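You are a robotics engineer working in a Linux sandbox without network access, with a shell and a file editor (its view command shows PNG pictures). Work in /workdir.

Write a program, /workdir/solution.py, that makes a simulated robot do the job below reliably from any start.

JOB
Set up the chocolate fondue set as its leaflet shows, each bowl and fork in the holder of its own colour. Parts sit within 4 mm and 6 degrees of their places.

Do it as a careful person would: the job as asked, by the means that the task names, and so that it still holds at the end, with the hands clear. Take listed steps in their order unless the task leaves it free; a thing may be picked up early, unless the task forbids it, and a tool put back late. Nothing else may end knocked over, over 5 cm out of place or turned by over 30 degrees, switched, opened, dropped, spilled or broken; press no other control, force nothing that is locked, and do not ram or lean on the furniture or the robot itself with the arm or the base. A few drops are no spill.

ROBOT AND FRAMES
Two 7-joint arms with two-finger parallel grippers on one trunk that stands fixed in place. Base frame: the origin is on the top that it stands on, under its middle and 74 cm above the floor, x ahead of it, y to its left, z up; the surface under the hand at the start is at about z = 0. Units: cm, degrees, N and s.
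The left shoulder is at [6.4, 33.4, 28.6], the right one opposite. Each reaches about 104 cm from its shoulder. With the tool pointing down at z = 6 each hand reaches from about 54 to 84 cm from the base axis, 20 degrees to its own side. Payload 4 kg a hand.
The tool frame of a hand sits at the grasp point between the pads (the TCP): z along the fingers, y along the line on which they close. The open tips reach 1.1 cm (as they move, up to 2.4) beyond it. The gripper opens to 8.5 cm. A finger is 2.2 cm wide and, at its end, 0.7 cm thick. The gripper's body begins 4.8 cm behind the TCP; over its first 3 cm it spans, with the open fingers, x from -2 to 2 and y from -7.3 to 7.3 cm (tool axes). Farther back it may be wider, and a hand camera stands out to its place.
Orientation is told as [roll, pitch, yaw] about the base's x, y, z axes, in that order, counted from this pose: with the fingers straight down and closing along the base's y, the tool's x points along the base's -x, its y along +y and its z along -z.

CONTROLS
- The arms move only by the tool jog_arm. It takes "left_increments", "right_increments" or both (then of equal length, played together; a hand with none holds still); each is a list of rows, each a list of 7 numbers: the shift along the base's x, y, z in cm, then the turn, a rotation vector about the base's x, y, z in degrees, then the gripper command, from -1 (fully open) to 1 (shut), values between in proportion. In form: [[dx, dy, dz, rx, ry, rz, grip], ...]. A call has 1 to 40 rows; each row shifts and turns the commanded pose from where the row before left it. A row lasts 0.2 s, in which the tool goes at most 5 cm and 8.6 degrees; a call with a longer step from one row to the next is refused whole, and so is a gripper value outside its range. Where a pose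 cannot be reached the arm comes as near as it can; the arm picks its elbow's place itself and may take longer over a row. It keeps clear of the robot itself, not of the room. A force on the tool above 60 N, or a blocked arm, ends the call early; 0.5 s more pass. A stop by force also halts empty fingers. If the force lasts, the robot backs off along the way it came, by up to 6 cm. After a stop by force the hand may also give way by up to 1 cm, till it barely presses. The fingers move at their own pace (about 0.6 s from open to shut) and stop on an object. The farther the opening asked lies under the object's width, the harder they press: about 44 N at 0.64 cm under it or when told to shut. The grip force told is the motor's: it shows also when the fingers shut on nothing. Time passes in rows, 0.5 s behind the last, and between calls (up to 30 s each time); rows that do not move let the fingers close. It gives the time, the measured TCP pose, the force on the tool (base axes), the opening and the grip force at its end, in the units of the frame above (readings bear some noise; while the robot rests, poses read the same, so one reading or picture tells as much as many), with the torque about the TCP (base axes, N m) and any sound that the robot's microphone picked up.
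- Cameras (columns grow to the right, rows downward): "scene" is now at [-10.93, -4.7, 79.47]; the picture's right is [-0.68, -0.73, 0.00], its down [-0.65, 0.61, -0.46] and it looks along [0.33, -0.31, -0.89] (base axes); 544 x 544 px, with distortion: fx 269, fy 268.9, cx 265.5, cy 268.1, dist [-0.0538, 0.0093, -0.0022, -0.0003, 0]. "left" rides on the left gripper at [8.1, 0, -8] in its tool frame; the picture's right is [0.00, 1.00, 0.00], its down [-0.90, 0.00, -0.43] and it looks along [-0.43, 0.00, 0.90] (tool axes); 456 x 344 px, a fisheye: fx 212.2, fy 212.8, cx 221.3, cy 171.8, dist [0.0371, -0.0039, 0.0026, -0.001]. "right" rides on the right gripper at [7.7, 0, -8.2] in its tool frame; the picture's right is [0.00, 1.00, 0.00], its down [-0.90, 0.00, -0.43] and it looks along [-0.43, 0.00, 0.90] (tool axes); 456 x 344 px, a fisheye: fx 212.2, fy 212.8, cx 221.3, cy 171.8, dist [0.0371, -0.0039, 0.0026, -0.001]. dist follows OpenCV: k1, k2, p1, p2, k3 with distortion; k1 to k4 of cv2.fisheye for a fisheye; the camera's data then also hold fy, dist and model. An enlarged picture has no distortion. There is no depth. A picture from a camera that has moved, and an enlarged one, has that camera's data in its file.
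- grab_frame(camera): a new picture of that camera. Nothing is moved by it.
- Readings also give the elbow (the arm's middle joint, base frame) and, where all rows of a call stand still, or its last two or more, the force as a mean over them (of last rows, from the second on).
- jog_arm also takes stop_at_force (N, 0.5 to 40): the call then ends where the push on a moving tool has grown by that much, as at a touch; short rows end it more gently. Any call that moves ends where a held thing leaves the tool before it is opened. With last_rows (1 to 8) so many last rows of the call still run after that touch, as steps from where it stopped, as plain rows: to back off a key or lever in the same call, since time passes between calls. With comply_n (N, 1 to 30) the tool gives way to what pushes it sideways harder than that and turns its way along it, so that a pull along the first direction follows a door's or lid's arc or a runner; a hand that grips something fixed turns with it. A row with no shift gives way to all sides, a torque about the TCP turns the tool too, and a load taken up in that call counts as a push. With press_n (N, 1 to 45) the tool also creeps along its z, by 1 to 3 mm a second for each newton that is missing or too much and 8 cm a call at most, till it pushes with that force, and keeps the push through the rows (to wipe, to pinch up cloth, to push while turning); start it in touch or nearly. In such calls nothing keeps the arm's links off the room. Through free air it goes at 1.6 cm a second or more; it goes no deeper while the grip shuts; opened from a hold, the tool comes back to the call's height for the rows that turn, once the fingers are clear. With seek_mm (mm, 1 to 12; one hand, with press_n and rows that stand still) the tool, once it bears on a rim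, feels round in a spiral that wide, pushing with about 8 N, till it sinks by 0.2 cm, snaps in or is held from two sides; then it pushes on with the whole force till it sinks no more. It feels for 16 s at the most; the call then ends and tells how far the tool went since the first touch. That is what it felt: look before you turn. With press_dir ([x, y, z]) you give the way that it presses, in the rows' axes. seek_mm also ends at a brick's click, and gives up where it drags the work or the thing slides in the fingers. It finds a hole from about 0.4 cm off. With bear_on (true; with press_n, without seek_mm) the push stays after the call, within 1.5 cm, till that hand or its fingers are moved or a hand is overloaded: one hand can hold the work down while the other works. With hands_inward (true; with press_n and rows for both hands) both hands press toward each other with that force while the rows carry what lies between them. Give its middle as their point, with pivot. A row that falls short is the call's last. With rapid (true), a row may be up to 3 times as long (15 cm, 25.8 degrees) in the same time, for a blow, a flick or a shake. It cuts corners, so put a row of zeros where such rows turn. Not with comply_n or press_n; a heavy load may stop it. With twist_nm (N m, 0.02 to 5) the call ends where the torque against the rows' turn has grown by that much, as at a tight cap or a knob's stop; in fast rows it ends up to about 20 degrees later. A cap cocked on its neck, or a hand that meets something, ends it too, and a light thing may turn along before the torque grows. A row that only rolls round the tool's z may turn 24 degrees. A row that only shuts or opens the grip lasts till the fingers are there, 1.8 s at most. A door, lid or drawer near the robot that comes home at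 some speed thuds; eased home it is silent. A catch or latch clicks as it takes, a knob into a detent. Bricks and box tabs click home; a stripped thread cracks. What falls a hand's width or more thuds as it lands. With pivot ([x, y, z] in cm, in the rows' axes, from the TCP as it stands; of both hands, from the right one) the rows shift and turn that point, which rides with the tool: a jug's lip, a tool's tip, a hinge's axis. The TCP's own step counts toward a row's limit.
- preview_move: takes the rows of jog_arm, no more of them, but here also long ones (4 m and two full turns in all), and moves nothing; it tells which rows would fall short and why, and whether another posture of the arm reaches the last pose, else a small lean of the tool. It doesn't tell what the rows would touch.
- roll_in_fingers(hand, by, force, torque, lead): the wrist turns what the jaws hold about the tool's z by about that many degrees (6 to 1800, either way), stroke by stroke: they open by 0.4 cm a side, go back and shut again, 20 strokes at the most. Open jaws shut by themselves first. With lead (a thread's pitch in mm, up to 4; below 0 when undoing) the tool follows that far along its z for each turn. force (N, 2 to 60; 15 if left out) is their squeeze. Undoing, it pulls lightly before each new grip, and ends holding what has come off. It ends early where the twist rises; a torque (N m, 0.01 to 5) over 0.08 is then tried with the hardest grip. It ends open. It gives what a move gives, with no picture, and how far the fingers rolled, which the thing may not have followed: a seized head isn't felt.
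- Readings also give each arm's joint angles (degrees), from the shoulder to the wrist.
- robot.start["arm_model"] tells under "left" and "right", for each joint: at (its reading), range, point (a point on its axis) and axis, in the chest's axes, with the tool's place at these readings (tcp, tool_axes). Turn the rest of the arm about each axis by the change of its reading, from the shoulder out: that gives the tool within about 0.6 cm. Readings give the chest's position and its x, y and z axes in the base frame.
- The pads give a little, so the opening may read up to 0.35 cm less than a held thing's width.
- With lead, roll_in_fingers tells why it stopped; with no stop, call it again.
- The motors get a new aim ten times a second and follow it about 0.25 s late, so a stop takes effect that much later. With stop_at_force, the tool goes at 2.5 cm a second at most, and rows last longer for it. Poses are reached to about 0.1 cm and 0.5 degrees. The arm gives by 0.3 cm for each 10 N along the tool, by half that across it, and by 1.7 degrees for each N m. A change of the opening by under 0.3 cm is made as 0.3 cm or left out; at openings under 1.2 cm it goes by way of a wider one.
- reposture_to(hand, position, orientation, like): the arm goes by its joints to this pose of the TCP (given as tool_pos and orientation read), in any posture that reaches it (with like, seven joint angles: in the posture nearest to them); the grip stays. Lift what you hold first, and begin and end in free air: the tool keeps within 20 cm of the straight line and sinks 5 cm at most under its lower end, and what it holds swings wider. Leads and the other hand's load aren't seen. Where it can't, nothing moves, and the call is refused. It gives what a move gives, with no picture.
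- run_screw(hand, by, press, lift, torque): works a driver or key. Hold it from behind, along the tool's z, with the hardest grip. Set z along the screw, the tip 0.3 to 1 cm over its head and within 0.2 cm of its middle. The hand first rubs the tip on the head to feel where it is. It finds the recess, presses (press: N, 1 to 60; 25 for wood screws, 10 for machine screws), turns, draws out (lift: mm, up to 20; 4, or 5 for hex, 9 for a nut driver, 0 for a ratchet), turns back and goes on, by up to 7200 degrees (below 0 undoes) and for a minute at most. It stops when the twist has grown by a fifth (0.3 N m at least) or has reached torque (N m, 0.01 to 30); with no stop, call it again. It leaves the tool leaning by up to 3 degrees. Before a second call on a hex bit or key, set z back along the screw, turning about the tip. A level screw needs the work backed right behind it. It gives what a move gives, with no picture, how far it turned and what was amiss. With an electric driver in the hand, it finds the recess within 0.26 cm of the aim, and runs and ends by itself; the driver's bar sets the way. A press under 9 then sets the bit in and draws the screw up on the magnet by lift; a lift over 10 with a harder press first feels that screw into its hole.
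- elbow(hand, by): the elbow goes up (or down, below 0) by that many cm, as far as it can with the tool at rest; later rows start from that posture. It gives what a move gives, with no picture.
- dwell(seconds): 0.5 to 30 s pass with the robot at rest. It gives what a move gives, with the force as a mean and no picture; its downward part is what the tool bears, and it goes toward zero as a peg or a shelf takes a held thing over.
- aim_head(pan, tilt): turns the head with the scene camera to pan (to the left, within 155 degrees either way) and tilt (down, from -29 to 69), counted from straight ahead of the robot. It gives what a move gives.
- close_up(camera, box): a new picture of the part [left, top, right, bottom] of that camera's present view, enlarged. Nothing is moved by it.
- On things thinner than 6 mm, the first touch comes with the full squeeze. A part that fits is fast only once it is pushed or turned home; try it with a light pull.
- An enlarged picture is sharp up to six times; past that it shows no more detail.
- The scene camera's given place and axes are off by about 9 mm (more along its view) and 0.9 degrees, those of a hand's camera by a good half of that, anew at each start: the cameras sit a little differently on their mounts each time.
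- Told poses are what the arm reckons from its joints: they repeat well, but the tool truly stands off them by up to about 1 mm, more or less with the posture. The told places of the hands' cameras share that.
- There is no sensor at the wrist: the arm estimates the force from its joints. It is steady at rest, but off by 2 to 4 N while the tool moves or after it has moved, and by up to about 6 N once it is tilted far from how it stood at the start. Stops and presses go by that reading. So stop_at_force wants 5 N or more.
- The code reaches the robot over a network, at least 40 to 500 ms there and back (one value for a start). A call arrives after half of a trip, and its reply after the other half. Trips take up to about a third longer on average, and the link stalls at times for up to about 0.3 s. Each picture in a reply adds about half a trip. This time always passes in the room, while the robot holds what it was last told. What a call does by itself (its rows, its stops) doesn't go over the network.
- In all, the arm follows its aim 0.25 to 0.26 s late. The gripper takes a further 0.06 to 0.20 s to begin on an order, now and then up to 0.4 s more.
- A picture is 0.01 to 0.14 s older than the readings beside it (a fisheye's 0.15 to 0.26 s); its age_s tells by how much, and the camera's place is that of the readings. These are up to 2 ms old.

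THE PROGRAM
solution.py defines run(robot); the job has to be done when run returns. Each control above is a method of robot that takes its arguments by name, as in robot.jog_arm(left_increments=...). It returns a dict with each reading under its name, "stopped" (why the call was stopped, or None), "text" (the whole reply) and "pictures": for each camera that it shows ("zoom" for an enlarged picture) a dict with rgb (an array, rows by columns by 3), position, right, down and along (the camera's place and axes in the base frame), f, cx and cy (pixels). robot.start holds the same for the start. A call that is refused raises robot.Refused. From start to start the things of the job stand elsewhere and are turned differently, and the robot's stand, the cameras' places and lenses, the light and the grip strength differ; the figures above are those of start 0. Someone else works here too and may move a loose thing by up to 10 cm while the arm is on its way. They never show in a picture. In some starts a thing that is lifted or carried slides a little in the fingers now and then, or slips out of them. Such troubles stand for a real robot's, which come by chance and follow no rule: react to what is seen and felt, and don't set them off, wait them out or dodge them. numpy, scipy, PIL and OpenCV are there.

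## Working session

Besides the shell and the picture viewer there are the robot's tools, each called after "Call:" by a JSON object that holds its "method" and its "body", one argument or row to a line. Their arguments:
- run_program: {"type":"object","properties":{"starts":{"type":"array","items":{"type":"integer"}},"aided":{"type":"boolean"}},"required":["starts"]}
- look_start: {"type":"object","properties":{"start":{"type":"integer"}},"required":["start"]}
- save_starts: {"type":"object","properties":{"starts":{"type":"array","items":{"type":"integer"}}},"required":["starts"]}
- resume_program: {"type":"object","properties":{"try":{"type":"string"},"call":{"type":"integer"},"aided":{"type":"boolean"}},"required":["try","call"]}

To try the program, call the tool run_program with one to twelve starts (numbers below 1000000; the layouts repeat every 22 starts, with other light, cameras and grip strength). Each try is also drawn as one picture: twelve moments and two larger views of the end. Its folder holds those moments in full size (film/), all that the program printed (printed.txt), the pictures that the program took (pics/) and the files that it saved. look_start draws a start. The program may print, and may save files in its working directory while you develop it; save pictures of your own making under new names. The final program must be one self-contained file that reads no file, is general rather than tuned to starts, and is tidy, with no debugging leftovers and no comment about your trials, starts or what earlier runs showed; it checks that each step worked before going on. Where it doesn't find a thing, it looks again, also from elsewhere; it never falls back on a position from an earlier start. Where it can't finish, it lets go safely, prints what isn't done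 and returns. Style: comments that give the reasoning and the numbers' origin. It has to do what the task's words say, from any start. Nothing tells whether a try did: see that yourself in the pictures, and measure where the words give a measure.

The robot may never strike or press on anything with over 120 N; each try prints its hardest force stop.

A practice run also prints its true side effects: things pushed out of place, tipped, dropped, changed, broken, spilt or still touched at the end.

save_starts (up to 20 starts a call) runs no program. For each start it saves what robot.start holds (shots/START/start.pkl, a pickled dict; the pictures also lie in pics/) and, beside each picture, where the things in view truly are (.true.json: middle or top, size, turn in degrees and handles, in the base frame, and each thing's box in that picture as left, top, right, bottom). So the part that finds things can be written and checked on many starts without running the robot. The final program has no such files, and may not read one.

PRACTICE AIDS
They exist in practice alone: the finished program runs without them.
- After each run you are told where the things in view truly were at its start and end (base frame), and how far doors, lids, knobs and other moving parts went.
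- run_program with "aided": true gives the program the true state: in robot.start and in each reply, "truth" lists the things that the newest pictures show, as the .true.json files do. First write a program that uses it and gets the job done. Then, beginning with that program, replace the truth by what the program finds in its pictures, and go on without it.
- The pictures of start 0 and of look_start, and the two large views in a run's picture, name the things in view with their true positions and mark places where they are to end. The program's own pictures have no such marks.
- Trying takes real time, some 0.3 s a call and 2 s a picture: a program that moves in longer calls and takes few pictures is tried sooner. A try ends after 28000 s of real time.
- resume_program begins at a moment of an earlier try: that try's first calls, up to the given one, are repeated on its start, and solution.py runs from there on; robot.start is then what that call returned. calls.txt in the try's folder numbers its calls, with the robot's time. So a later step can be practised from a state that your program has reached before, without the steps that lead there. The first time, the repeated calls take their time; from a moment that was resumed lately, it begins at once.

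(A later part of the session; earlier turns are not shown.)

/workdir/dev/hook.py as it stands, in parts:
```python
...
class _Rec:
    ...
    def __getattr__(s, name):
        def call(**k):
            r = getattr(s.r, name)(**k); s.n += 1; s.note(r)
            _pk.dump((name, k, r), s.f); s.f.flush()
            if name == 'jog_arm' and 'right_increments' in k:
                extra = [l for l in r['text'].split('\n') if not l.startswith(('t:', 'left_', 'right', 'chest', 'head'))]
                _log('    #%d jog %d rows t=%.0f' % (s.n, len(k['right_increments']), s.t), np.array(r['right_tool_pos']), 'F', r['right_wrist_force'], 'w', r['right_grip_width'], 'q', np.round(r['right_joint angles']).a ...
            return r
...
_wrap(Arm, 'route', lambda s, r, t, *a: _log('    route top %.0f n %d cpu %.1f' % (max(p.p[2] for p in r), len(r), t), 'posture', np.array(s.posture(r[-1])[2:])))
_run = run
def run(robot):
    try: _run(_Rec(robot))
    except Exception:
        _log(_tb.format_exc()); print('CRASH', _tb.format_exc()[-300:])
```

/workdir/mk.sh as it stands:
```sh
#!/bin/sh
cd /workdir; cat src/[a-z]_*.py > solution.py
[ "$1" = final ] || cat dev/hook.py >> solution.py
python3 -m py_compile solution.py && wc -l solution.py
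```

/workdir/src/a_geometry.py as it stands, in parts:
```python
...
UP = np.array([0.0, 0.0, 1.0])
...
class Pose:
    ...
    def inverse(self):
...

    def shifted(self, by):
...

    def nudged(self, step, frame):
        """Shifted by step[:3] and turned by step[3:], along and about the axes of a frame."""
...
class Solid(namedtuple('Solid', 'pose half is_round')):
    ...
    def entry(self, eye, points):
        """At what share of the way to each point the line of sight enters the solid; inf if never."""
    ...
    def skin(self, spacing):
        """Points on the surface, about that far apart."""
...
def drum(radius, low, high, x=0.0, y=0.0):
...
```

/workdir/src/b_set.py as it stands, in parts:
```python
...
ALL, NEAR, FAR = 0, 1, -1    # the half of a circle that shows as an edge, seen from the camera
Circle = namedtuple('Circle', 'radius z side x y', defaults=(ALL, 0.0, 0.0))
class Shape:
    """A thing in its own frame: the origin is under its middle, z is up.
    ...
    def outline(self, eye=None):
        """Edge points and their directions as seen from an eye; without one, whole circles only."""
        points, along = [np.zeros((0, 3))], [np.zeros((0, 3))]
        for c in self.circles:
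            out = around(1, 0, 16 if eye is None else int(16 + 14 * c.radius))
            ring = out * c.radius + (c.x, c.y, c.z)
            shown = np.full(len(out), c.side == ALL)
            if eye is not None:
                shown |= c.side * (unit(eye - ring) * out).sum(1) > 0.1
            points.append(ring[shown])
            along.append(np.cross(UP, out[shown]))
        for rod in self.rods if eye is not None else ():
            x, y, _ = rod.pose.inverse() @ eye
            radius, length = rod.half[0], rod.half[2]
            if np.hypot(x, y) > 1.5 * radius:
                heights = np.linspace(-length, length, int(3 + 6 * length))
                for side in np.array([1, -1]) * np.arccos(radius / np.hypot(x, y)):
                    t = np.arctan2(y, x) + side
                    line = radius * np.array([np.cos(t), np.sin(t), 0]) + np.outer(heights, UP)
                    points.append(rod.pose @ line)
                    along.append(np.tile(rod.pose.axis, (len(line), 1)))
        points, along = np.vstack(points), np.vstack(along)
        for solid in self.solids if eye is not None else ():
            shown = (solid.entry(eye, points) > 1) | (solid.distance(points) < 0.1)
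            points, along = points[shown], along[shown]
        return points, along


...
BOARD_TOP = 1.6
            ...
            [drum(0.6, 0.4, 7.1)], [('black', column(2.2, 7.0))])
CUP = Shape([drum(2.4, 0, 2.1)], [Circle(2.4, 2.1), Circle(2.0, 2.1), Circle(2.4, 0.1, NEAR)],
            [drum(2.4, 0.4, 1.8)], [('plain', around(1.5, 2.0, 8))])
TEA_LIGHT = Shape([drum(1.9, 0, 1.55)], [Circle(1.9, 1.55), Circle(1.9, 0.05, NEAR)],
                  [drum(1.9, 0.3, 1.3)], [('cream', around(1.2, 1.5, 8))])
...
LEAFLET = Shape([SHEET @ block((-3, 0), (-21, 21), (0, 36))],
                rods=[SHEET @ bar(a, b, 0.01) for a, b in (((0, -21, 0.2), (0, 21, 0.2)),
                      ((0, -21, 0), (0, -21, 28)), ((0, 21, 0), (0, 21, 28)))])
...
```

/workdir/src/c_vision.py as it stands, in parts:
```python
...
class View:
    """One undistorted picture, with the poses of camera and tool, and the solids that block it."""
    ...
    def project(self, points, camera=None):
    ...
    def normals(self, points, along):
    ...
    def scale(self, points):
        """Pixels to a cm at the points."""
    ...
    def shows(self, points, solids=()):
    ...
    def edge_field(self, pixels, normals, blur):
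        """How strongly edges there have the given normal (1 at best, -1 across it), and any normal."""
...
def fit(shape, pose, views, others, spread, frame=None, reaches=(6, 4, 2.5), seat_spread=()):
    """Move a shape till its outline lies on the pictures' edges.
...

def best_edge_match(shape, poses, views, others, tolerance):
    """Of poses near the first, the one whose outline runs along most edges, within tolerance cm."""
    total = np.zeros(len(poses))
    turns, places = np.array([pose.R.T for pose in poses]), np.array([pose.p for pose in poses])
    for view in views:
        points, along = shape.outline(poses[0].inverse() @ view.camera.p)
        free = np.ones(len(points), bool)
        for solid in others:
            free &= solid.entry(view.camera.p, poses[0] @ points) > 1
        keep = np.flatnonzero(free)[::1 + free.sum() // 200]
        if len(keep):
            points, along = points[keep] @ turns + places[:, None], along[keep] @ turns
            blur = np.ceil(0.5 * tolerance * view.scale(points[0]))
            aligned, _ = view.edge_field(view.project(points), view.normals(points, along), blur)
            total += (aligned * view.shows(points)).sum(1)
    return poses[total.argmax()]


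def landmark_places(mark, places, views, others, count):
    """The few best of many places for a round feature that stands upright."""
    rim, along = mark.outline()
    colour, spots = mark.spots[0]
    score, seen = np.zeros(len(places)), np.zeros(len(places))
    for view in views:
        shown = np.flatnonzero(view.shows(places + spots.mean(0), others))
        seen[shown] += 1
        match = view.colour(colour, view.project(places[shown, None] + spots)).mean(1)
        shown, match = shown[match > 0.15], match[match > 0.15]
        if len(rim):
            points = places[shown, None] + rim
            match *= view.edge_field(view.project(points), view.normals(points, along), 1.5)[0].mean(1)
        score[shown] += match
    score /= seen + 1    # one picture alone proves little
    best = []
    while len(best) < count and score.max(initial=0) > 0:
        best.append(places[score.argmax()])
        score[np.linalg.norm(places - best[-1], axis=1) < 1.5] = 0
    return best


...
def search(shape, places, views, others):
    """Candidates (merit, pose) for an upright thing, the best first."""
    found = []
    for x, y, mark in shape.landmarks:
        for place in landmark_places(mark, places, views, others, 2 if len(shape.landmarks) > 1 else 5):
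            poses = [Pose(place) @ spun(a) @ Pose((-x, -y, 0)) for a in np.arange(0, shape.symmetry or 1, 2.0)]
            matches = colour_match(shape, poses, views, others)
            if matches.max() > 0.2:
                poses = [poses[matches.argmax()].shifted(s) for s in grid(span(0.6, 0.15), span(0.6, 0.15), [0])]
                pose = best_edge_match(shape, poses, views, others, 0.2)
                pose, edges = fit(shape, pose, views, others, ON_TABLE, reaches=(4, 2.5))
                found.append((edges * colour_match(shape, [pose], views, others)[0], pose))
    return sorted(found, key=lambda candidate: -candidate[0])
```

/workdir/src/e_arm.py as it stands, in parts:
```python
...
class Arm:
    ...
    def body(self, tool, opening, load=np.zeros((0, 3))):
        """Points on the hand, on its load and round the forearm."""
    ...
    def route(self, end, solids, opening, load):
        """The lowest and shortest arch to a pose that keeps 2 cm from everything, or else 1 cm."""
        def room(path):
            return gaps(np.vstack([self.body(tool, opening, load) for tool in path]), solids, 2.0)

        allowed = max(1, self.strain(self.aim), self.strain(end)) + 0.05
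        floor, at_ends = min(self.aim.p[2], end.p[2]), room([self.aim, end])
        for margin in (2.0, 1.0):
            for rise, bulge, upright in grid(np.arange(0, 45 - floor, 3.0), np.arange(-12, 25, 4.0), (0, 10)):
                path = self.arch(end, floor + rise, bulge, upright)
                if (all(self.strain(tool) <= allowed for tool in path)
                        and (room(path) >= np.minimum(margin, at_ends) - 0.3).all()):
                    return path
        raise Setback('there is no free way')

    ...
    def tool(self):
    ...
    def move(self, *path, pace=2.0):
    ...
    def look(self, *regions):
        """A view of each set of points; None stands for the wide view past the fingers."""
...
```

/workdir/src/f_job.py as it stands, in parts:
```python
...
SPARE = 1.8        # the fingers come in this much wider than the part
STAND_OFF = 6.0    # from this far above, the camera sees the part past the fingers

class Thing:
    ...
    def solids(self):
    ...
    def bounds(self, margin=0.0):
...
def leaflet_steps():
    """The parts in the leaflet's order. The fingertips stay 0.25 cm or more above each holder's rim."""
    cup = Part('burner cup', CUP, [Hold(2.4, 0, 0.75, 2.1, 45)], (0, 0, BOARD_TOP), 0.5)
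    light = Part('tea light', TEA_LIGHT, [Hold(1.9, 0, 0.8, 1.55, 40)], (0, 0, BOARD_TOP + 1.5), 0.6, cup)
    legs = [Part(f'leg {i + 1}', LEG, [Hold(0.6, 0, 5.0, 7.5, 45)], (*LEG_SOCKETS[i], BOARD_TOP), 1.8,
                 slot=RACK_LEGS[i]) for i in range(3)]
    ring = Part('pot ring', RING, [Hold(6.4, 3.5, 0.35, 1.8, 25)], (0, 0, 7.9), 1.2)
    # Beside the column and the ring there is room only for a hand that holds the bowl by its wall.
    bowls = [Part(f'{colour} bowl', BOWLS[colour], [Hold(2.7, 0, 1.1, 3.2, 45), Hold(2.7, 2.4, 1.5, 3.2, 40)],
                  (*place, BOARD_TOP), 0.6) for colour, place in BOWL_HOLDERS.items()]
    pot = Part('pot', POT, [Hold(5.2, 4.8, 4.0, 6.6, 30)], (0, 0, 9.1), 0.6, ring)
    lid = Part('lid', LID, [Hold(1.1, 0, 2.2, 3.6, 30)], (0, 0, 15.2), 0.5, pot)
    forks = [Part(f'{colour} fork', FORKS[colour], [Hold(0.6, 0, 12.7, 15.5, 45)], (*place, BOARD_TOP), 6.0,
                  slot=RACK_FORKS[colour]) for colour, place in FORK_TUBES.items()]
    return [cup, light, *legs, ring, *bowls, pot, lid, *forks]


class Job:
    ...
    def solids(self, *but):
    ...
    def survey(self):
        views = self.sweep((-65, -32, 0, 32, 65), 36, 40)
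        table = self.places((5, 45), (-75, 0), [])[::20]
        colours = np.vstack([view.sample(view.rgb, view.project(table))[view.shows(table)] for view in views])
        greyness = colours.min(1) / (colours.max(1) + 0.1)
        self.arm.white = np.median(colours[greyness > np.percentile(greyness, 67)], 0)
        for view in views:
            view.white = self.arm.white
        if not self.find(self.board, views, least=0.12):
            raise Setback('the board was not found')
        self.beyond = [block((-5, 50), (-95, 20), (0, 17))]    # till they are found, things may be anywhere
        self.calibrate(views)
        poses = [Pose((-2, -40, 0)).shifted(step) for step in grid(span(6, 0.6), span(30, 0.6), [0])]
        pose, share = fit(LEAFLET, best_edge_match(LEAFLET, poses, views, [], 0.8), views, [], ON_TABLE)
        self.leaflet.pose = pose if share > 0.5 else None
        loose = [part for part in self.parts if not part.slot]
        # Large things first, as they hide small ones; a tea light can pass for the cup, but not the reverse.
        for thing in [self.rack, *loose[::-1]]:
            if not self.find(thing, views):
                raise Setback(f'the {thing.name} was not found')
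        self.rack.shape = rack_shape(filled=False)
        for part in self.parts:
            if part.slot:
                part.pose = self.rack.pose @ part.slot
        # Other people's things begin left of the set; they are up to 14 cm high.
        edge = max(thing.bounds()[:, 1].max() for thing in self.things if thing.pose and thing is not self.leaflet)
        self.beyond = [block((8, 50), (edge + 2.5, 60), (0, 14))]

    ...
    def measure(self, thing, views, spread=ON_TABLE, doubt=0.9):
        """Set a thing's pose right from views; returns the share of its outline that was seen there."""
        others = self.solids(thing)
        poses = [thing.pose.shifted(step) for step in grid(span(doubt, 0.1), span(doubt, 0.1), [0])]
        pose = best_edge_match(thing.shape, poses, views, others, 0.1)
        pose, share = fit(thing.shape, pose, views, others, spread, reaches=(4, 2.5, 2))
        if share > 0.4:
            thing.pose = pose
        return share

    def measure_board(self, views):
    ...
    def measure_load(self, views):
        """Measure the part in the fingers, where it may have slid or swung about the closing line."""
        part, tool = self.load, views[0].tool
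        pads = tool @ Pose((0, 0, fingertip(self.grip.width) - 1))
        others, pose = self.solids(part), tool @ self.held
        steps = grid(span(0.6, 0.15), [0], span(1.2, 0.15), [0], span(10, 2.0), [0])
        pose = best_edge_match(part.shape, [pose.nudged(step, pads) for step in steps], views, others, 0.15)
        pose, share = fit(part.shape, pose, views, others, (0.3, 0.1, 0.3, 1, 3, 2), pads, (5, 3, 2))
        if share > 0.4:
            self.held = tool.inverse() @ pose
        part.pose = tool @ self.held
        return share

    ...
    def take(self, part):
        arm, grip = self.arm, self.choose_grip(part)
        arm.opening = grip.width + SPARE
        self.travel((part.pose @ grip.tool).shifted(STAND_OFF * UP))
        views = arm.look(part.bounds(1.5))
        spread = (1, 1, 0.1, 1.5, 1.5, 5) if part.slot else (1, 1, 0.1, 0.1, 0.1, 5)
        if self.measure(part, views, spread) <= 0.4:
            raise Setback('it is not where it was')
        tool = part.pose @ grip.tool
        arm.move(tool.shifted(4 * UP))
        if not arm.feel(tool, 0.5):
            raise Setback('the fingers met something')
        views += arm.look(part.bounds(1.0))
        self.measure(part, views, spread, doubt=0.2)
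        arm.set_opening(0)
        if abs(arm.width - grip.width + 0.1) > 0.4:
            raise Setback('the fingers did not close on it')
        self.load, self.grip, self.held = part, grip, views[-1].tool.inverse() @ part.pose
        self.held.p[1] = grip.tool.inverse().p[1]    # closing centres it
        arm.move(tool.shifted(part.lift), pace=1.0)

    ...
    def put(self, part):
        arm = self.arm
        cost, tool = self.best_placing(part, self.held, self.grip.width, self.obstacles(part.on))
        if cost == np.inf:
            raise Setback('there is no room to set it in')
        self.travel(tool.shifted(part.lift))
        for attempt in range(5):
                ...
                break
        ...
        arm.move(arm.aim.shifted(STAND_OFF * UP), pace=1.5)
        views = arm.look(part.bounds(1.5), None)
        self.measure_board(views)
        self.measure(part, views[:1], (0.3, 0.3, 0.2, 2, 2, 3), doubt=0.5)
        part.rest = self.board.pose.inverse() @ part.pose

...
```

View /tmp/a.png

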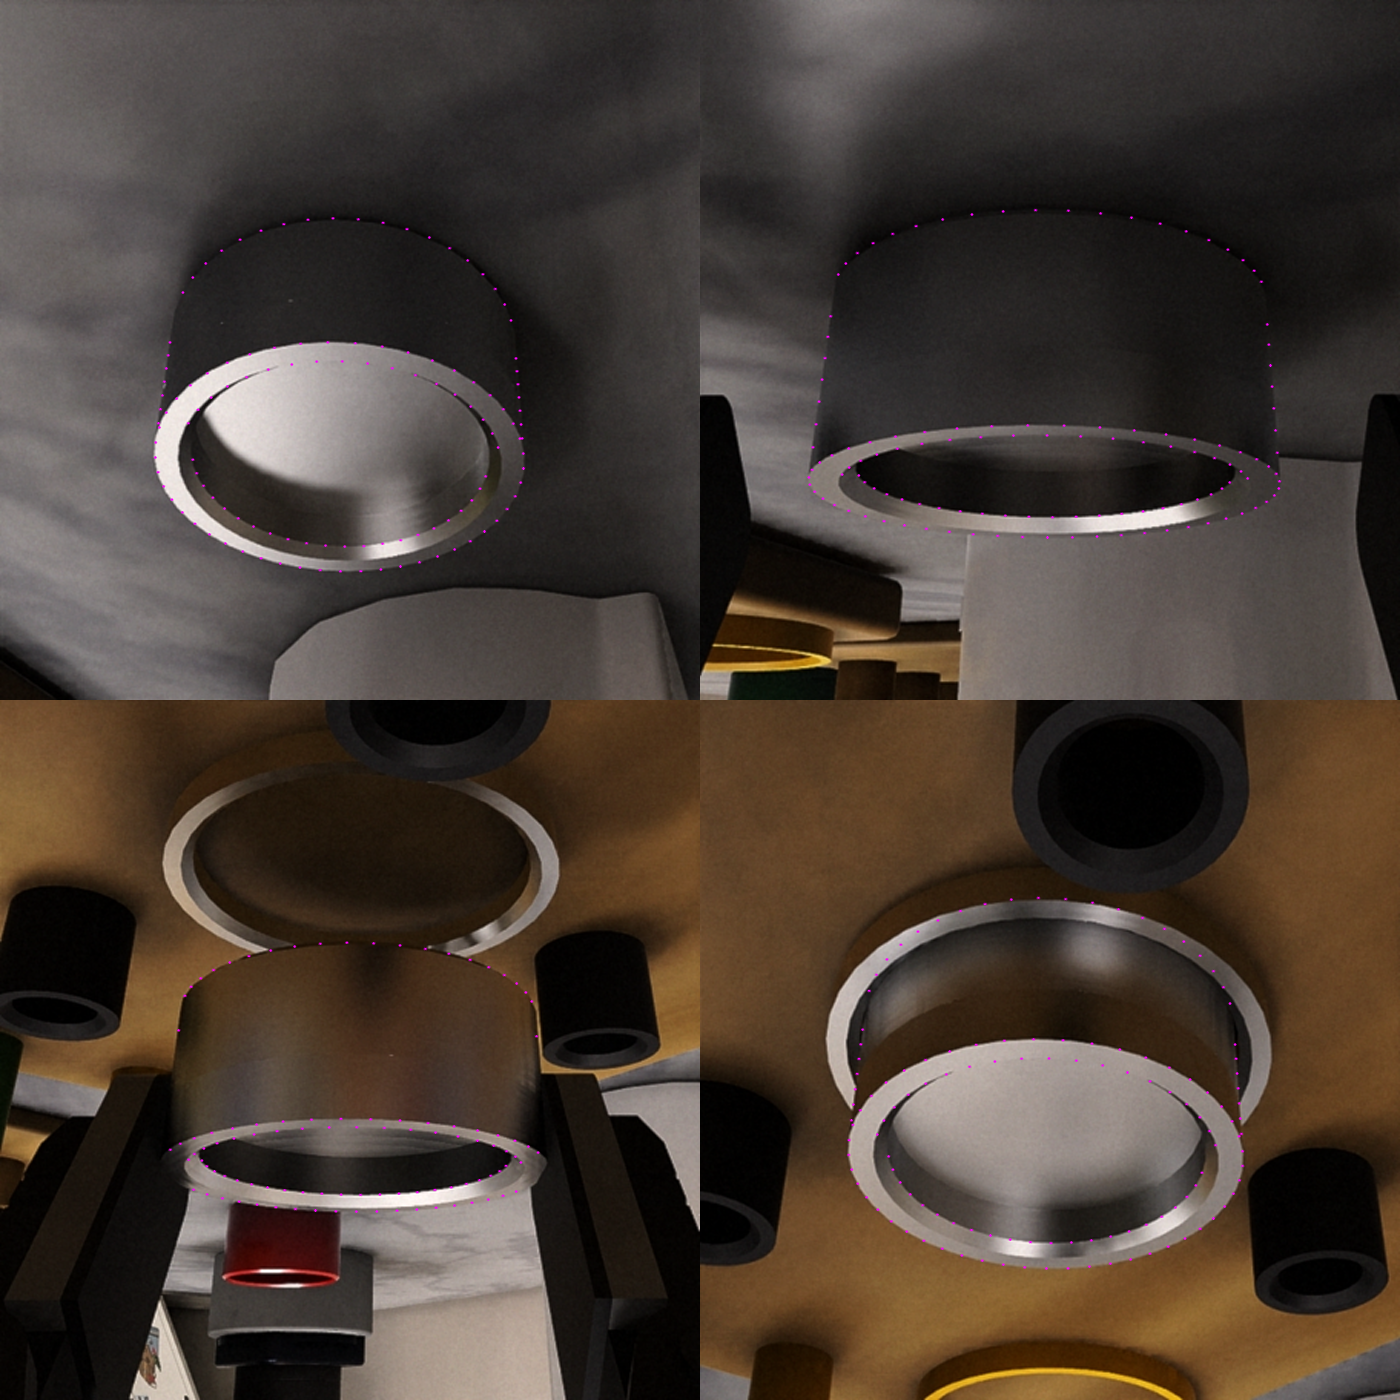

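```bash
cd /workdir; python3 - <<'EOF'
def sub(p,old,new,n=1):
    s=open(p).read(); assert s.count(old)>=1,(p,old); open(p,'w').write(s.replace(old,new) if n==0 else s.replace(old,new,n))
def between(p,a,b,new):
    s=open(p).read(); i=s.index(a); j=s.index(b,i); open(p,'w').write(s[:i]+new+s[j:])
B,C,E,F='src/b_set.py','src/c_vision.py','src/e_arm.py','src/f_job.py'
sub(B,"int(16 + 14 * c.radius)","int(36 + 8 * c.radius)")
sub(B,"int(3 + 6 * length)","int(5 + 3 * length)")
sub(B,"""CUP = Shape([drum(2.4, 0, 2.1)], [Circle(2.4, 2.1), Circle(2.0, 2.1), Circle(2.4, 0.1, NEAR)],
""","""CUP = Shape([drum(2.4, 0, 2.1)],
            [Circle(2.4, 2.1), Circle(2.1, 2.1, NEAR), Circle(1.95, 1.95, FAR), Circle(2.4, 0.05, NEAR)],
""")
between(C,"def best_edge_match","def landmark_places",'''def edge_matches(shape, poses, views, others, tolerance, count=1):
    """Of poses near the first, the few whose outlines run along most edges, within tolerance cm."""
    total = np.zeros(len(poses))
    turns, places = np.array([pose.R.T for pose in poses]), np.array([pose.p for pose in poses])
    for view in views:
        points, along = shape.outline(poses[0].inverse() @ view.camera.p)
        free = np.ones(len(points), bool)
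        for solid in others:
            free &= solid.entry(view.camera.p, poses[0] @ points) > 1
        keep = np.flatnonzero(free)[::1 + free.sum() // 200]
        if len(keep):
            points, along = points[keep] @ turns + places[:, None], along[keep] @ turns
            blur = np.ceil(0.5 * tolerance * view.scale(points[0]))
            aligned, _ = view.edge_field(view.project(points), view.normals(points, along), blur)
            # A hidden point counts as a middling one, so that no pose wins by showing more of itself.
            shown = view.shows(points)
            total += np.where(shown, aligned, aligned[shown].mean() if shown.any() else 0).sum(1)
    corners, best = shape.solids[0].skin(50) @ turns + places[:, None], []
    while len(best) < count and total.max() > -np.inf:
        best.append(poses[total.argmax()])
        total[np.linalg.norm(corners - corners[total.argmax()], axis=2).max(1) < 2.5 * tolerance] = -np.inf
    return best


def locate(shape, poses, views, others, spread, frame=None):
    """Fit from the first pose, which is the expected one, and from the likeliest others."""
    starts = [poses[0], *edge_matches(shape, poses, views, others, 0.12, 4)]
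    fits = [fit(shape, start, views, others, spread, frame, (4, 2.5, 2)) for start in starts]
    return max(fits, key=lambda result: result[1] + 0.05 * (result is fits[0]))


''')
sub(C,"pose = best_edge_match(shape, poses, views, others, 0.2)","pose, = edge_matches(shape, poses, views, others, 0.2)")
sub(F,"best_edge_match(LEAFLET, poses, views, [], 0.8)","*edge_matches(LEAFLET, poses, views, [], 0.8)")
sub(F,"""        pose = best_edge_match(thing.shape, poses, views, others, 0.1)
        pose, share = fit(thing.shape, pose, views, others, spread, reaches=(4, 2.5, 2))
""","""        pose, share = locate(thing.shape, poses, views, others, spread)
""")
sub(F,"""        pose = best_edge_match(part.shape, [pose.nudged(step, pads) for step in steps], views, others, 0.15)
        pose, share = fit(part.shape, pose, views, others, (0.3, 0.1, 0.3, 1, 3, 2), pads, (5, 3, 2))
""","""        poses = [pose.nudged(step, pads) for step in steps]
        pose, share = locate(part.shape, poses, views, others, (0.07, 0.05, 0.07, 0.5, 2, 1), pads)
""")
sub(F,"(0, 0, BOARD_TOP + 1.5), 0.6, cup)","(0, 0, BOARD_TOP + 1.4), 0.7)")
sub(F,"STAND_OFF = 6.0 ","STAND_OFF = 7.0 ")
sub(F,"""        arm.move(tool.shifted(4 * UP))
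""","""        arm.move(tool.shifted((arm.aim.p[2] - tool.p[2]) * UP))
""")
sub(F,"""        views = arm.look(part.bounds(1.5), None)
        self.measure_board(views)
        self.measure(part, views[:1]""","""        part.pose = self.aligned(part, arm.aim) @ self.held
        views = arm.look(part.bounds(1.5), None)
        self.measure_board(views)
        self.measure(part, views[:1]""")
sub(E,"        floor, at_ends = min(self.aim.p[2], end.p[2]), room([self.aim, end])\n","""        # Loose things may have been moved meanwhile, so the way leads over the tallest, the pot.
        overhang = max(tool.p[2] - self.body(tool, opening, load)[:, 2].min() for tool in (self.aim, end))
        floor, at_ends = max(min(self.aim.p[2], end.p[2]), 7.5 + overhang), room([self.aim, end])
""")
# case recorder
sub('dev/hook.py',"_run = run\n",'''_C = open('cases.pkl', 'wb')
_P = lambda p: None if p is None else (p.p, p.R)
_S = lambda ss: [(_P(x.pose), x.half, x.is_round) for x in ss]
_vi = View.__init__
_ROBOT = [None]
def _vinit(s, picture, camera, tool, screens, white):
    _vi(s, picture, camera, tool, screens, white); s._rec = (_ROBOT[0].n, _S(screens))
View.__init__ = _vinit
def _case(name):
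    f = getattr(Job, name)
    def g(s, *a, **k):
        thing, views = (s.load, a[0]) if name == 'measure_load' else a[:2]
        _pk.dump(dict(kind=name, name=thing.name, args=a[2:], kw=k, white=s.arm.white, held=_P(s.held), width=s.grip and s.grip.width,
                      poses={t.name: _P(t.pose) for t in s.things}, views=[(*v._rec, _P(v.camera), _P(v.tool)) for v in views]), _C); _C.flush()
        return f(s, *a, **k)
    setattr(Job, name, g)
_case('measure'); _case('measure_load')
_run = run
''')
sub('dev/hook.py',"    try: _run(_Rec(robot))","    _ROBOT[0] = _Rec(robot)\n    try: _run(_ROBOT[0])")
sub('dev/hook.py',"print('CRASH', _tb.format_exc()[-300:])","print('CRASH', _tb.format_exc()[-80:])")
sub('dev/hook.py',"r['stopped'] or '', *extra)","(r['stopped'] or '')[:70], *[e[:100] for e in extra if not e.startswith('stopped')])")
EOF
./mk.sh; cat /tmp/t4.py | head -40
```

```text
1245 solution.py
import sys;sys.path.insert(0,'/workdir/dev');sys.path.insert(0,'/tmp')
from lib import *
from t1 import load
items=[('rack',rack_shape(True)),('pot ring',RING),('fondue pot',POT),('fondue pot lid',LID)]+[(c+' dip bowl',BOWLS[c]) for c in BOWLS]+[('burner cup',CUP),('tea light',TEA_LIGHT)]
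print([n for n,_ in items])
for s in map(int,sys.argv[1:]):
    o,views,T,mount,white=load(s); t0=time.time()
    tb=truth_pose([t for t in T if t['name']=='fondue board'][0])
    b,e=fit(BOARD,tb,views,[],(.05,.05,.01,.01,.01,.3),reaches=(12,10,8,6,4,3,2),seat_spread=(.7,.7,.7,.7,.7,.7))
    others=[b@x for x in BOARD.solids]; got=[(BOARD,b)]
    lp=best_edge_match(LEAFLET,[Pose((-2,-40,0)).shifted(d) for d in grid(span(6,.6),span(30,.6),[0])],views,[],.8)
    lp,le=fit(LEAFLET,lp,views,[],ON_TABLE); others+=[lp@x for x in LEAFLET.solids]; got.append((LEAFLET,lp))
    allp=grid(np.arange(-8,50,.4),np.arange(-92,14,.4),[0])
    out='%2d b%.2f l%.2f %s'%(s,e,le,lp.p[:2].round())
    for n,sh in items:
        places=allp
        for x in others+fixed_solids((6,-33,28.6)): places=places[x.distance(places+0.5*UP)>1.0]
        c=search(sh,places,views,others)
        tt=[t for t in T if t['name']==n]
        if n=='rack':
            L=[t for t in T if t['name']=='stand leg']; tp=Pose(np.r_[np.mean([t['centre'][:2] for t in L],0),0],turn(z=L[0]['yaw']-90))
        else: tp=truth_pose(tt[0]) if tt else Pose()
        good=[(m,p) for m,p in c if np.linalg.norm(p.p-tp.p)<1]; bad=[(m,p) for m,p in c if np.linalg.norm(p.p-tp.p)>=1]
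        out+=' | %2d/%2d'%(100*good[0][0] if good else -1,100*bad[0][0] if bad else 0)
        if good and sh.symmetry: out+=' %+.0f'%(wrap((heading(good[0][1].R[:,0])-heading(tp.R[:,0]))*360/sh.symmetry)*sh.symmetry/360)
        if c and n!='burner cup': others+=[c[0][1]@x for x in sh.solids]; got.append((sh,c[0][1]))
    print(out,'%.0fs'%(time.time()-t0))
ims=[]
for v in views[2:5]+views[5:]:
    im=overlay(v,got,456); im[np.isfinite(v.free_depth)]//=2; im[np.isfinite(v.free_depth),2]+=80; ims.append(im)
mosaic(ims,4)
```

Call:
{"method": "run_program", "body": {
  "starts": [1],
  "aided": true
}}

```text
start 1: the program ran to its end; ended at 528 s after 368 calls; force stops 0; side effects: none; picture: runs/011_start1/film.png
truly, at the start (base frame, cm): fondue board middle [25.7, -42.1, 3.8], turned 89.0 degrees; burner cup middle [4.6, -44.0, 1.1], turned 25.0 degrees; tea light middle [41.3, -55.8, 0.8], turned -71.0 degrees; stand leg middle [23.4, -16.7, 4.6], turned 81.0 degrees; stand leg middle [24.2, -11.7, 4.6], turned 81.0 degrees; stand leg middle [25.0, -6.8, 4.6], turned 81.0 degrees; pot ring middle [22.5, -71.7, 0.9], turned 84.0 degrees; fondue pot middle [7.1, -65.3, 3.3], turned 0.0 degrees; fondue pot lid middle [38.6, -67.7, 1.8], turned -30.0 degrees; green dip bowl middle [33.6, -6.9, 1.6], turned 4.0 degrees; green fondue fork middle [19.2, -13.2, 8.5], turned 81.0 degrees; yellow dip bowl middle [39.8, -15.1, 1.6], turned -14.0 degrees; yellow fondue fork middle [19.9, -8.7, 8.5], turned 81.0 degrees; red dip bowl middle [8.8, -12.9, 1.6], turned -46.0 degrees; red fondue fork middle [20.6, -4.1, 8.5], turned 81.0 degrees; blue dip bowl middle [43.7, -37.7, 1.6], turned 32.0 degrees
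truly, at the end (base frame, cm): fondue board middle [25.7, -42.1, 3.8], turned 89.0 degrees; burner cup middle [25.7, -42.1, 2.7], turned 86.0 degrees; tea light middle [25.6, -42.0, 3.8], turned -72.0 degrees; stand leg middle [28.3, -37.6, 5.4], turned 60.0 degrees; stand leg middle [20.5, -41.9, 5.4], turned 49.0 degrees; stand leg middle [28.2, -46.6, 5.4], turned 39.0 degrees; pot ring middle [25.7, -42.1, 8.8], turned 89.0 degrees; fondue pot middle [28.3, -41.9, 12.4], turned 93.0 degrees; fondue pot lid middle [25.8, -42.0, 16.9], turned -13.0 degrees; green dip bowl middle [33.4, -32.7, 3.2], turned -17.0 degrees; green fondue fork middle [20.1, -13.8, 8.5], turned 80.0 degrees; yellow dip bowl middle [18.4, -32.4, 3.2], turned -26.0 degrees; yellow fondue fork middle [21.0, -9.4, 8.5], turned 79.0 degrees; red dip bowl middle [33.0, -51.8, 3.2], turned -152.0 degrees; red fondue fork middle [35.2, -11.0, 1.7], turned -120.0 degrees; blue dip bowl middle [18.0, -51.5, 3.2], turned -19.0 degrees
CRASH aise Setback('the arm stopped short')
<run_path>.Setback: the arm stopped short
```

```bash
cd /workdir; cat > dev/lg.sh <<'EOF'
#!/bin/sh
# compact log: lg.sh run from-pattern [lines]
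sed -n "/$2/,\$p" /workdir/runs/$1*/log.txt | grep -v -e '^    route' -e 'measure board 0.[6-9]' | sed -e 's/ q \[[^]]*\]//' -e 's/ cpu [0-9.]*//' -e 's/  */ /g' -e 's/ (right hand): the force on the tool changed by as.*/ TOUCH/' | awk '!/ jog / || /stopped|reach|slip|left/ || ENVIRON["J"]' | cut -c1-200 | head -${3:-100}
EOF
chmod +x dev/lg.sh; dev/lg.sh 011 '== burner' 140
```

```text
== burner cup #25 [ 4.47 -44.04 0.04] tilt 0.0 grip: polar [ 11.89 -98.63 3.18 -11.24] tilt 35 w 4.8 posture [29.53 37.67 -0.35]
 measure burner cup 0.96 [ 4.58 -44.06 0.12] tilt 0.1 vs truth [-0.02 -0.06 0.07] tilt 0 foot 0.0 yaw 63
 measure burner cup 0.88 [ 4.59 -44.06 0.13] tilt 0.1 vs truth [-0.01 -0.06 0.08] tilt 0 foot 0.0 yaw 63
 load 0.89 held [ 1.16 -0.01 2.96] [ 0.11 0.18 -0.13] slid [-0.02 -0.01 -0.04] vs truth [-0.01 -0.12 0.16] tilt 0 foot 4.1 yaw 63
 sight errors [0.26 2.46 0.13 0. ]
 #40 jog 12 rows t=81 [ 26.21 -42.75 4.82] F [-1.4, 0.9, 2.6] w 4.75 stopped in row 10 TOUCH
 load 0.91 held [ 1.17 -0.01 2.94] [ 0.09 0.29 -0.07] slid [-0.01 -0.01 -0.06] vs truth [ 0.04 -0.1 0.12] tilt 0 foot 1.6 yaw 63
 sight errors [0.02 0.01 0.18 0. ]
 measure burner cup 0.96 [ 25.77 -42.21 1.76] tilt 0.2 vs truth [ 0.07 -0.11 0.11] tilt 0 foot 1.6 yaw 63
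 PUT burner cup [0.05 0. 0.16 0. ] rest [ 0.02 -0.04 1.6 ]
== tea light #48 [ 41.33 -55.82 0.07] tilt 0.0 grip: polar [ 42.38 -32.83 3.31 2.81] tilt 10 w 3.8 posture [48.05 46.61 2.05]
 measure tea light 0.96 [ 41.33 -55.82 0.22] tilt 0.0 vs truth [ 0.03 -0.02 0.22] tilt 0 foot 0.0 yaw 161
 measure tea light 0.95 [ 41.35 -55.82 0.25] tilt 0.0 vs truth [ 0.05 -0.02 0.25] tilt 0 foot 0.0 yaw 161
 load 1.00 held [0.26 0.01 3.15] [ 0.02 -0.32 0.09] slid [ 0.02 0.01 -0.1 ] vs truth [-0. -0.06 0.25] tilt 0 foot 5.6 yaw 161
 sight errors [0.06 2.64 0.07 0. ]
 #63 jog 13 rows t=110 [ 25.9 -42.16 6.41] F [-1.0, 1.2, 3.0] w 3.79 stopped in row 10 TOUCH
 load 0.97 held [0.27 0.01 3.15] [-0.01 -0.25 0.11] slid [ 0.03 0.01 -0.1 ] vs truth [ 0.06 -0.06 0.27] tilt 0 foot 3.0 yaw 161
 sight errors [0.08 0.05 0.05 0. ]
 measure tea light 0.86 [ 25.65 -42.06 3.22] tilt 0.1 vs truth [ 0.05 -0.06 0.22] tilt 0 foot 3.0 yaw 161
 PUT tea light [0.08 0.04 0.08 0. ] rest [-0.05 0.06 3.04]
== leg 1 #71 [ 23.4 -16.69 0.8 ] tilt 0.0 grip: polar [ 24.03 42.9 8.41 -32. ] tilt 10 w 1.2 posture [ 30.55 33.49 -19.24]
 measure leg 1 0.98 [ 23.36 -16.68 0.85] tilt 0.5 vs truth [-0.08 0.01 -0. ] tilt 0 foot 0.8 yaw -0
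 measure leg 1 0.94 [ 23.41 -16.66 0.99] tilt 0.2 vs truth [0. 0.03 0.14] tilt 0 foot 0.8 yaw -0
 load 0.95 held [ 1.16 -0.02 7.28] [ 0.21 0.41 -0.05] slid [ 0.04 -0.02 -0.25] vs truth [-0.04 -0.02 0.18] tilt 0 foot 5.3 yaw 0
 sight errors [0.16 3.75 0.67 0. ]
 #86 jog 19 rows t=141 [ 28.63 -37.68 9.17] F [-1.2, 1.4, 2.4] w 1.15 stopped in row 16 TOUCH
 load 0.60 held [ 2.09 -0.02 6.15] [ 0.19 8.41 -0.05] slid [ 0.98 -0.02 -1.37] vs truth [ 0.63 -0.06 1.05] tilt 1 foot 1.6 yaw -0
 sight errors [1.16 0.96 7.96 0. ]
 load 0.83 held [ 2.04 -0.01 7.2 ] [ 0.12 11.83 0.04] slid [ 0.92 -0.01 -0.32] vs truth [ 0.16 -0.06 0.04] tilt 1 foot 4.4 yaw -0
 sight errors [ 0.92 2.78 11.4 0. ]
 load 1.00 held [ 1.04 -0.02 7.6 ] [0.11 3.42 0.1 ] slid [-0.08 -0.02 0.07] vs truth [-0.37 0.04 0. ] tilt 12 foot 4.3 yaw -1
 sight errors [1.16 2.6 8.35 0. ]
 load 0.85 held [ 1.88 -0.01 7.37] [ 0.04 12.77 0.17] slid [ 0.77 -0.01 -0.15] vs truth [-0.17 0.04 -0.07] tilt 4 foot 4.4 yaw -1
 sight errors [0.86 2.63 9.38 0. ]
 #103 jog 19 rows t=159 [ 29.44 -37.94 10.78] F [-2.1, 2.7, 3.4] w 1.15 stopped in row 9 TOUCH
 load 0.75 held [ 1.14 -0.01 7.36] [0.07 1.39 0.13] slid [ 0.02 -0.01 -0.16] vs truth [-0.09 -0.03 0.14] tilt 13 foot 3.3 yaw -1
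 sight errors [ 0.74 1.76 11.17 0. ]
 load 1.00 held [ 1.12 -0. 7.36] [0.01 1.22 0.18] slid [-0. -0. -0.16] vs truth [-0.14 -0.03 0.16] tilt 13 foot 5.3 yaw -1
 sight errors [ 0.8 3.79 11.28 0. ]
 load 0.87 held [1.14 0. 7.36] [-0.01 1.43 0.2 ] slid [ 0.02 0. -0.16] vs truth [-0.12 0.02 0.17] tilt 2 foot 4.3 yaw -1
 sight errors [0.09 2.63 0.17 0. ]
 #116 jog 19 rows t=173 [ 28.7 -37.69 9.19] F [0.8, 1.3, 2.5] w 1.15 stopped in row 17 TOUCH
 load 0.47 held [1.12 0. 7.37] [-0.01 1.27 0.2 ] slid [ 0. 0. -0.16] vs truth [-0.15 -0.01 0.1 ] tilt 2 foot 1.6 yaw -1
 sight errors [ 0.07 -0.06 0.19 0. ]
 measure leg 1 1.00 [ 28.36 -37.59 1.79] tilt 0.2 vs truth [-0.05 0.01 0.14] tilt 0 foot 1.6 yaw -1
 PUT leg 1 [ 0.04 -0.01 0.28 0. ] rest [2.57 4.53 1.59]
== leg 2 #124 [ 24.19 -11.75 0.8 ] tilt 0.0 grip: polar [ 28.23 48.85 8.48 -47.96] tilt 20 w 1.2 posture [ 37.31 46.66 -22.72]
 measure leg 2 1.00 [ 24.18 -11.73 0.84] tilt 0.4 vs truth [-0.05 -0.03 -0.01] tilt 0 foot 0.8 yaw -0
 measure leg 2 0.84 [ 24.25 -11.73 0.97] tilt 0.0 vs truth [ 0.05 -0.03 0.12] tilt 0 foot 0.8 yaw -0
 load 1.00 held [2.34 0.01 7.05] [-0.05 1.46 0.22] slid [ 0.08 0.01 -0.29] vs truth [ 0.07 -0.01 0.29] tilt 0 foot 5.4 yaw -0
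 sight errors [0.09 3.86 1.03 0. ]
 #139 jog 19 rows t=204 [ 20.97 -42.27 9.29] F [-1.3, 1.1, 2.4] w 1.15 stopped in row 15 TOUCH
 load 0.57 held [2.31 0.01 7.07] [-0.04 1.19 0.2 ] slid [ 0.05 0.01 -0.28] vs truth [ 0.06 -0.03 0.2 ] tilt 2 foot 1.6 yaw -0
 sight errors [0.01 0.07 0.72 0. ]
 measure leg 2 1.00 [ 20.46 -41.98 1.76] tilt 0.1 vs truth [-0.05 0.03 0.11] tilt 0 foot 1.6 yaw -0
 PUT leg 2 [ 0.08 -0.04 0.22 0. ] rest [-5.27 0.04 1.56]
== leg 3 #147 [24.98 -6.81 0.8 ] tilt 0.0 grip: polar [ 32.49 53.82 8.41 -42.92] tilt 10 w 1.2 posture [ 38.06 40.28 -29.59]
 measure leg 3 0.98 [24.99 -6.82 0.84] tilt 0.6 vs truth [-0.05 -0.03 -0.01] tilt 0 foot 0.8 yaw -0
 measure leg 3 0.96 [25.04 -6.81 0.99] tilt 0.2 vs truth [ 0.03 -0.01 0.14] tilt 0 foot 0.8 yaw -0
 load 0.97 held [ 1.23 -0.02 7.28] [0.33 0.34 0.1 ] slid [ 0.12 -0.02 -0.24] vs truth [0.02 0.01 0.21] tilt 0 foot 5.3 yaw 0
 sight errors [0.04 3.76 0.65 0. ]
 #162 jog 19 rows t=236 [ 28.29 -46.63 9.19] F [0.6, 1.3, 0.0] w 1.15 stopped in row 16 TOUCH
 load 0.80 held [ 1.76 -0.01 7.36] [0.25 8.52 0.19] slid [ 0.64 -0.01 -0.16] vs truth [-0.02 -0. -0.04] tilt 1 foot 1.6 yaw -0
 sight errors [ 0.48 -0.15 8.41 0. ]
 measure leg 3 0.93 [ 28.15 -46.64 1.8 ] tilt 0.2 vs truth [-0.06 -0.03 0.15] tilt 0 foot 1.6 yaw 0
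 PUT leg 3 [0.03 0.02 0.31 0. ] rest [ 2.57 -4.49 1.62]
== pot ring #170 [ 22.46 -71.72 0.06] tilt 0.0 grip: polar [ 41.58 -60.35 2.86 4.22] tilt 5 w 3.1 posture [44.57 37.06 3.49]
 measure pot ring 0.85 [ 22.51 -71.69 0.21] tilt 0.0 vs truth [0.01 0.01 0.21] tilt 0 foot 0.0 yaw 120
 measure pot ring 0.83 [ 22.51 -71.7 0.22] tilt 0.0 vs truth [0.01 0. 0.22] tilt 0 foot 0.0 yaw 120
 load 0.88 held [0.19 4.88 2.79] [ 0.03 0.05 -0.56] slid [ 0.09 0.03 -0.01] vs truth [ 0.05 -0.05 0.17] tilt 0 foot 11.0 yaw 120
 sight errors [0.08 3.18 0.63 0.14]
 #185 jog 16 rows t=266 [ 29.64 -39.09 10.87] F [-0.4, 1.6, 1.1] w 2.88 stopped in row 13 TOUCH
 load 0.91 held [0.18 4.88 2.8 ] [ 0.09 -0.51 -0.59] slid [ 0.08 0.03 -0.01] vs truth [-0.04 -0.05 0.2 ] tilt 1 foot 7.9 yaw 120
 sight errors [0.06 0.04 0.75 0.16]
 measure pot ring 0.85 [ 25.72 -42.1 8.09] tilt 0.4 vs truth [ 0.02 -0.01 0.19] tilt 0 foot 7.9 yaw 120
 PUT pot ring [0.02 0.01 0.39 0.26] rest [0.01 0.02 7.91]
== blue bowl #193 [ 43.72 -37.7 0.07] tilt 0.0 grip: polar [ 38.26 -10.68 4.17 1.21] tilt 10 w 0.6 posture [44.07 42.69 0.84]
 measure blue bowl 0.98 [ 43.71 -37.72 0.14] tilt 0.0 vs truth [ 0.02 -0.02 0.14] tilt 0 foot 0.0 yaw 61
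 measure blue bowl 0.92 [ 43.73 -37.72 0.16] tilt 0.1 vs truth [ 0.03 -0.03 0.16] tilt 0 foot 0.0 yaw 61
 load 0.74 held [ 0.31 -2.41 4.09] [ 0.33 -0.86 -1.33] slid [-0.13 -0.03 0. ] vs truth [0.02 0.07 0.1 ] tilt 2 foot 4.3 yaw 59
 sight errors [0.12 2.8 1.16 0. ]
 #208 jog 13 rows t=297 [ 16.03 -52.91 5.91] F [-2.8, 0.7, 0.6] w 0.65 stopped in row 11 TOUCH
 load 0.87 held [ 0.3 -2.4 4.05] [ 1.07 -0.99 -1.74] slid [-0.14 -0.02 -0.04] vs truth [0.03 0.02 0.14] tilt 2 foot 1.6 yaw 59
 sight errors [0.06 0.06 1.31 0. ]
 measure blue bowl 0.98 [ 17.96 -51.49 1.74] tilt 0.2 vs truth [-0.04 0.01 0.14] tilt 0 foot 1.6 yaw 59
 PUT blue bowl [ 0.05 -0.05 0.11 0. ] rest [-7.52 -9.55 1.55]
== red bowl #216 [ 8.77 -12.91 0.02] tilt 0.0 grip: polar [ 20.51 81.95 3.36 -15.16] tilt 15 w 5.4 posture [28.73 25.63 -4.68]
 measure red bowl 0.98 [ 8.82 -12.95 0.07] tilt 0.0 vs truth [ 0.02 -0.05 0.07] tilt 0 foot 0.0 yaw 127
 measure red bowl 0.91 [ 8.86 -12.88 0.19] tilt 0.1 vs truth [0.06 0.02 0.19] tilt 0 foot 0.0 yaw 121
 load 0.98 held [ 0.68 -0.01 3.16] [ 1.56 -0.59 4.93] slid [ 0.05 -0.01 -0.14] vs truth [-0.02 -0.04 0.13] tilt 1 foot 4.1 yaw 121
 sight errors [0.14 2.55 0.35 0. ]
 #231 jog 13 rows t=334 [ 33.12 -51.87 5.05] F [-2.4, 2.5, 2.7] w 5.35 stopped in row 10 TOUCH
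 load 0.91 held [ 0.7 -0. 3.15] [ 1.52 -0.49 4.98] slid [ 0.07 -0. -0.15] vs truth [ 0.02 -0. 0.18] tilt 0 foot 1.6 yaw 121
 sight errors [0.07 0. 0.36 0. ]
 measure red bowl 0.98 [ 33.04 -51.82 1.77] tilt 0.1 vs truth [ 0.04 -0.03 0.17] tilt 0 foot 1.6 yaw 121
 PUT red bowl [ 0.08 -0.03 0.05 0. ] rest [ 7.55 -9.56 1.57]
== yellow bowl #239 [ 39.75 -15.06 0.01] tilt 0.0 grip: polar [38.82 31.49 4.18 1.58] tilt 30 w 0.8 posture [54.37 72.05 0.79]
 measure yellow bowl 0.79 [ 39.74 -15.14 0.04] tilt 0.0 vs truth [-0.06 -0.04 0.04] tilt 0 foot 0.0 yaw 93
 measure yellow bowl 0.90 [ 39.85 -15.04 0.18] tilt 0.1 vs truth [0.05 0.06 0.18] tilt 0 foot 0.0 yaw 93
 load 0.82 held [1.4 2.32 3.66] [-0.44 0.38 0.91] slid [-0.05 0.01 -0.32] vs truth [0.12 0.01 0.23] tilt 2 foot 4.2 yaw 93
 sight errors [0.16 2.74 1.16 0. ]
 #254 jog 13 rows t=365 [ 18.36 -30.07 5.71] F [-0.6, 2.8, 2.9] w 0.72 stopped in row 10 TOUCH
 load 0.77 held [1.57 2.34 3.52] [-0.56 0.53 1.17] slid [ 0.12 0.03 -0.46] vs truth [0.27 0.04 0.24] tilt 1 foot 1.6 yaw 93
 measure board 0.55 [ 25.81 -42.04 0.03] tilt 0.1 vs truth [0.12 0.06 0.03] tilt 0 foot 0.0 yaw 0
 sight errors [0.22 0.21 0.62 0. ]
 measure yellow bowl 0.98 [ 18.46 -32.44 1.75] tilt 0.0 vs truth [ 0.06 -0.03 0.15] tilt 0 foot 1.6 yaw 93
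 PUT yellow bowl [ 0.03 -0.06 0.1 0. ] rest [-7.52 9.47 1.54]
== green bowl #262 [33.53 -6.82 0.01] tilt 0.0 grip: polar [ 38.07 43.54 3.24 -11.22] tilt 5 w 5.4 posture [41.11 33.18 -9.06]
 measure green bowl 0.94 [33.59 -6.89 0.16] tilt 0.0 vs truth [-0.01 0.01 0.16] tilt 0 foot 0.0 yaw 76
 measure green bowl 0.94 [33.6 -6.89 0.17] tilt 0.1 vs truth [0. 0.01 0.17] tilt 0 foot 0.0 yaw 76
 load 0.94 held [0.16 0. 3.24] [ 0.04 -0.3 -0.02] slid [-0.03 0. 0.03] vs truth [-0.06 -0.01 0.18] tilt 0 foot 4.2 yaw 77
 sight errors [0.04 2.57 0.78 0. ]
 #277 jog 13 rows t=396 [ 33.47 -32.74 5.03] F [-0.8, 2.3, 1.8] w 5.4 stopped in row 11 TOUCH
 load 0.92 held [ 0.18 -0. 3.23] [ 0.1 -0.29 -0.05] slid [-0.02 -0. 0.02] vs truth [-0.04 -0.05 0.19] tilt 0 foot 1.6 yaw 77
 sight errors [0.03 0.07 0.36 0. ]
 measure green bowl 0.96 [ 33.4 -32.77 1.78] tilt 0.1 vs truth [-0. -0.07 0.18] tilt 0 foot 1.6 yaw 77
 PUT green bowl [ 0.05 -0.03 0.14 0. ] rest [7.54 9.48 1.57]
== pot #285 [ 7.05 -62.92 0.02] tilt 0.0 grip: polar [ 31.81 -79.54 6.55 -25.39] tilt 5 w 0.6 posture [ 35.4 31.28 -20.1 ]
 measure pot 0.89 [ 7.11 -62.91 0.14] tilt 0.0 vs truth [-0.19 0.04 0.14] tilt 0 foot 0.0 yaw -5
 measure pot 0.85 [ 7.11 -62.92 0.15] tilt 0.0 vs truth [-0.19 0.04 0.14] tilt 0 foot 0.0 yaw -5
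 load 0.72 held [0.39 4.94 6.42] [-0.5 -0.4 0.53] slid [-0.08 0.02 -0.1 ] vs truth [-0.14 -0.18 0.16] tilt 1 foot 11.7 yaw -4
 sight errors [0.14 2.75 0.46 0.63]
 #300 jog 13 rows t=429 [ 26.82 -37.26 15.74] F [-0.6, 0.5, -1.8] w 0.43 stopped in row 11 TOUCH
 load 0.80 held [0.39 4.94 6.4 ] [-0.63 -0.31 0.78] slid [-0.08 0.02 -0.11] vs truth [-0.07 -0.19 0.19] tilt 1 foot 9.1 yaw -4
 sight errors [0.06 0.06 0.34 0.32]
 measure pot 0.86 [ 25.8 -42.02 9.29] tilt 0.1 vs truth [-0.15 -0.17 0.19] tilt 0 foot 9.1 yaw -4
 PUT pot [0.13 0.09 0.15 0.13] rest [0.12 0.08 9.19]
== lid #308 [ 38.57 -67.72 0.08] tilt 0.0 grip: polar [ 47.61 -46.83 4.7 3.68] tilt 0 w 2.2 posture [48.14 38.95 3.68]
 measure lid 0.90 [ 38.51 -67.66 0.16] tilt 0.0 vs truth [-0.09 0.04 0.16] tilt 0 foot 0.0 yaw 121
 measure lid 0.93 [ 38.54 -67.69 0.25] tilt 0.1 vs truth [-0.06 0.01 0.25] tilt 0 foot 0.0 yaw 121
 load 0.99 held [0.06 0.02 4.53] [-0.26 -0.1 -0.33] slid [ 0.06 0.02 -0.09] vs truth [ 0. -0.06 0.27] tilt 0 foot 17.6 yaw 122
 sight errors [0.04 2.52 0.44 0. ]
 #323 jog 12 rows t=460 [ 25.77 -42.06 19.89] F [-2.0, 1.4, 1.8] w 2.35 stopped in row 10 TOUCH
 load 0.95 held [0.04 0.03 4.53] [-0.29 -0.48 -0.33] slid [ 0.04 0.03 -0.1 ] vs truth [ 0. -0.06 0.24] tilt 0 foot 15.1 yaw 122
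 sight errors [ 0.06 -0. 0.15 0. ]
 measure lid 0.94 [ 25.78 -42.06 15.35] tilt 0.8 vs truth [ 0. -0.04 0.25] tilt 0 foot 15.1 yaw 122
 PUT lid [0.03 0.04 0.8 0. ] rest [ 0.13 0.05 15.24]
== blue fork #331 [ 18.85 -17.88 0.8 ] tilt 3.0 grip: polar [19.62 51.64 16.09 -0.78] tilt 10 w 1.2 posture [30.3 49.48 -5.94]
 measure blue fork 0.41 [ 19.32 -17.76 0.8 ] tilt 2.1 
 measure blue fork 0.30 [ 19.32 -17.76 0.8 ] tilt 2.1 
```

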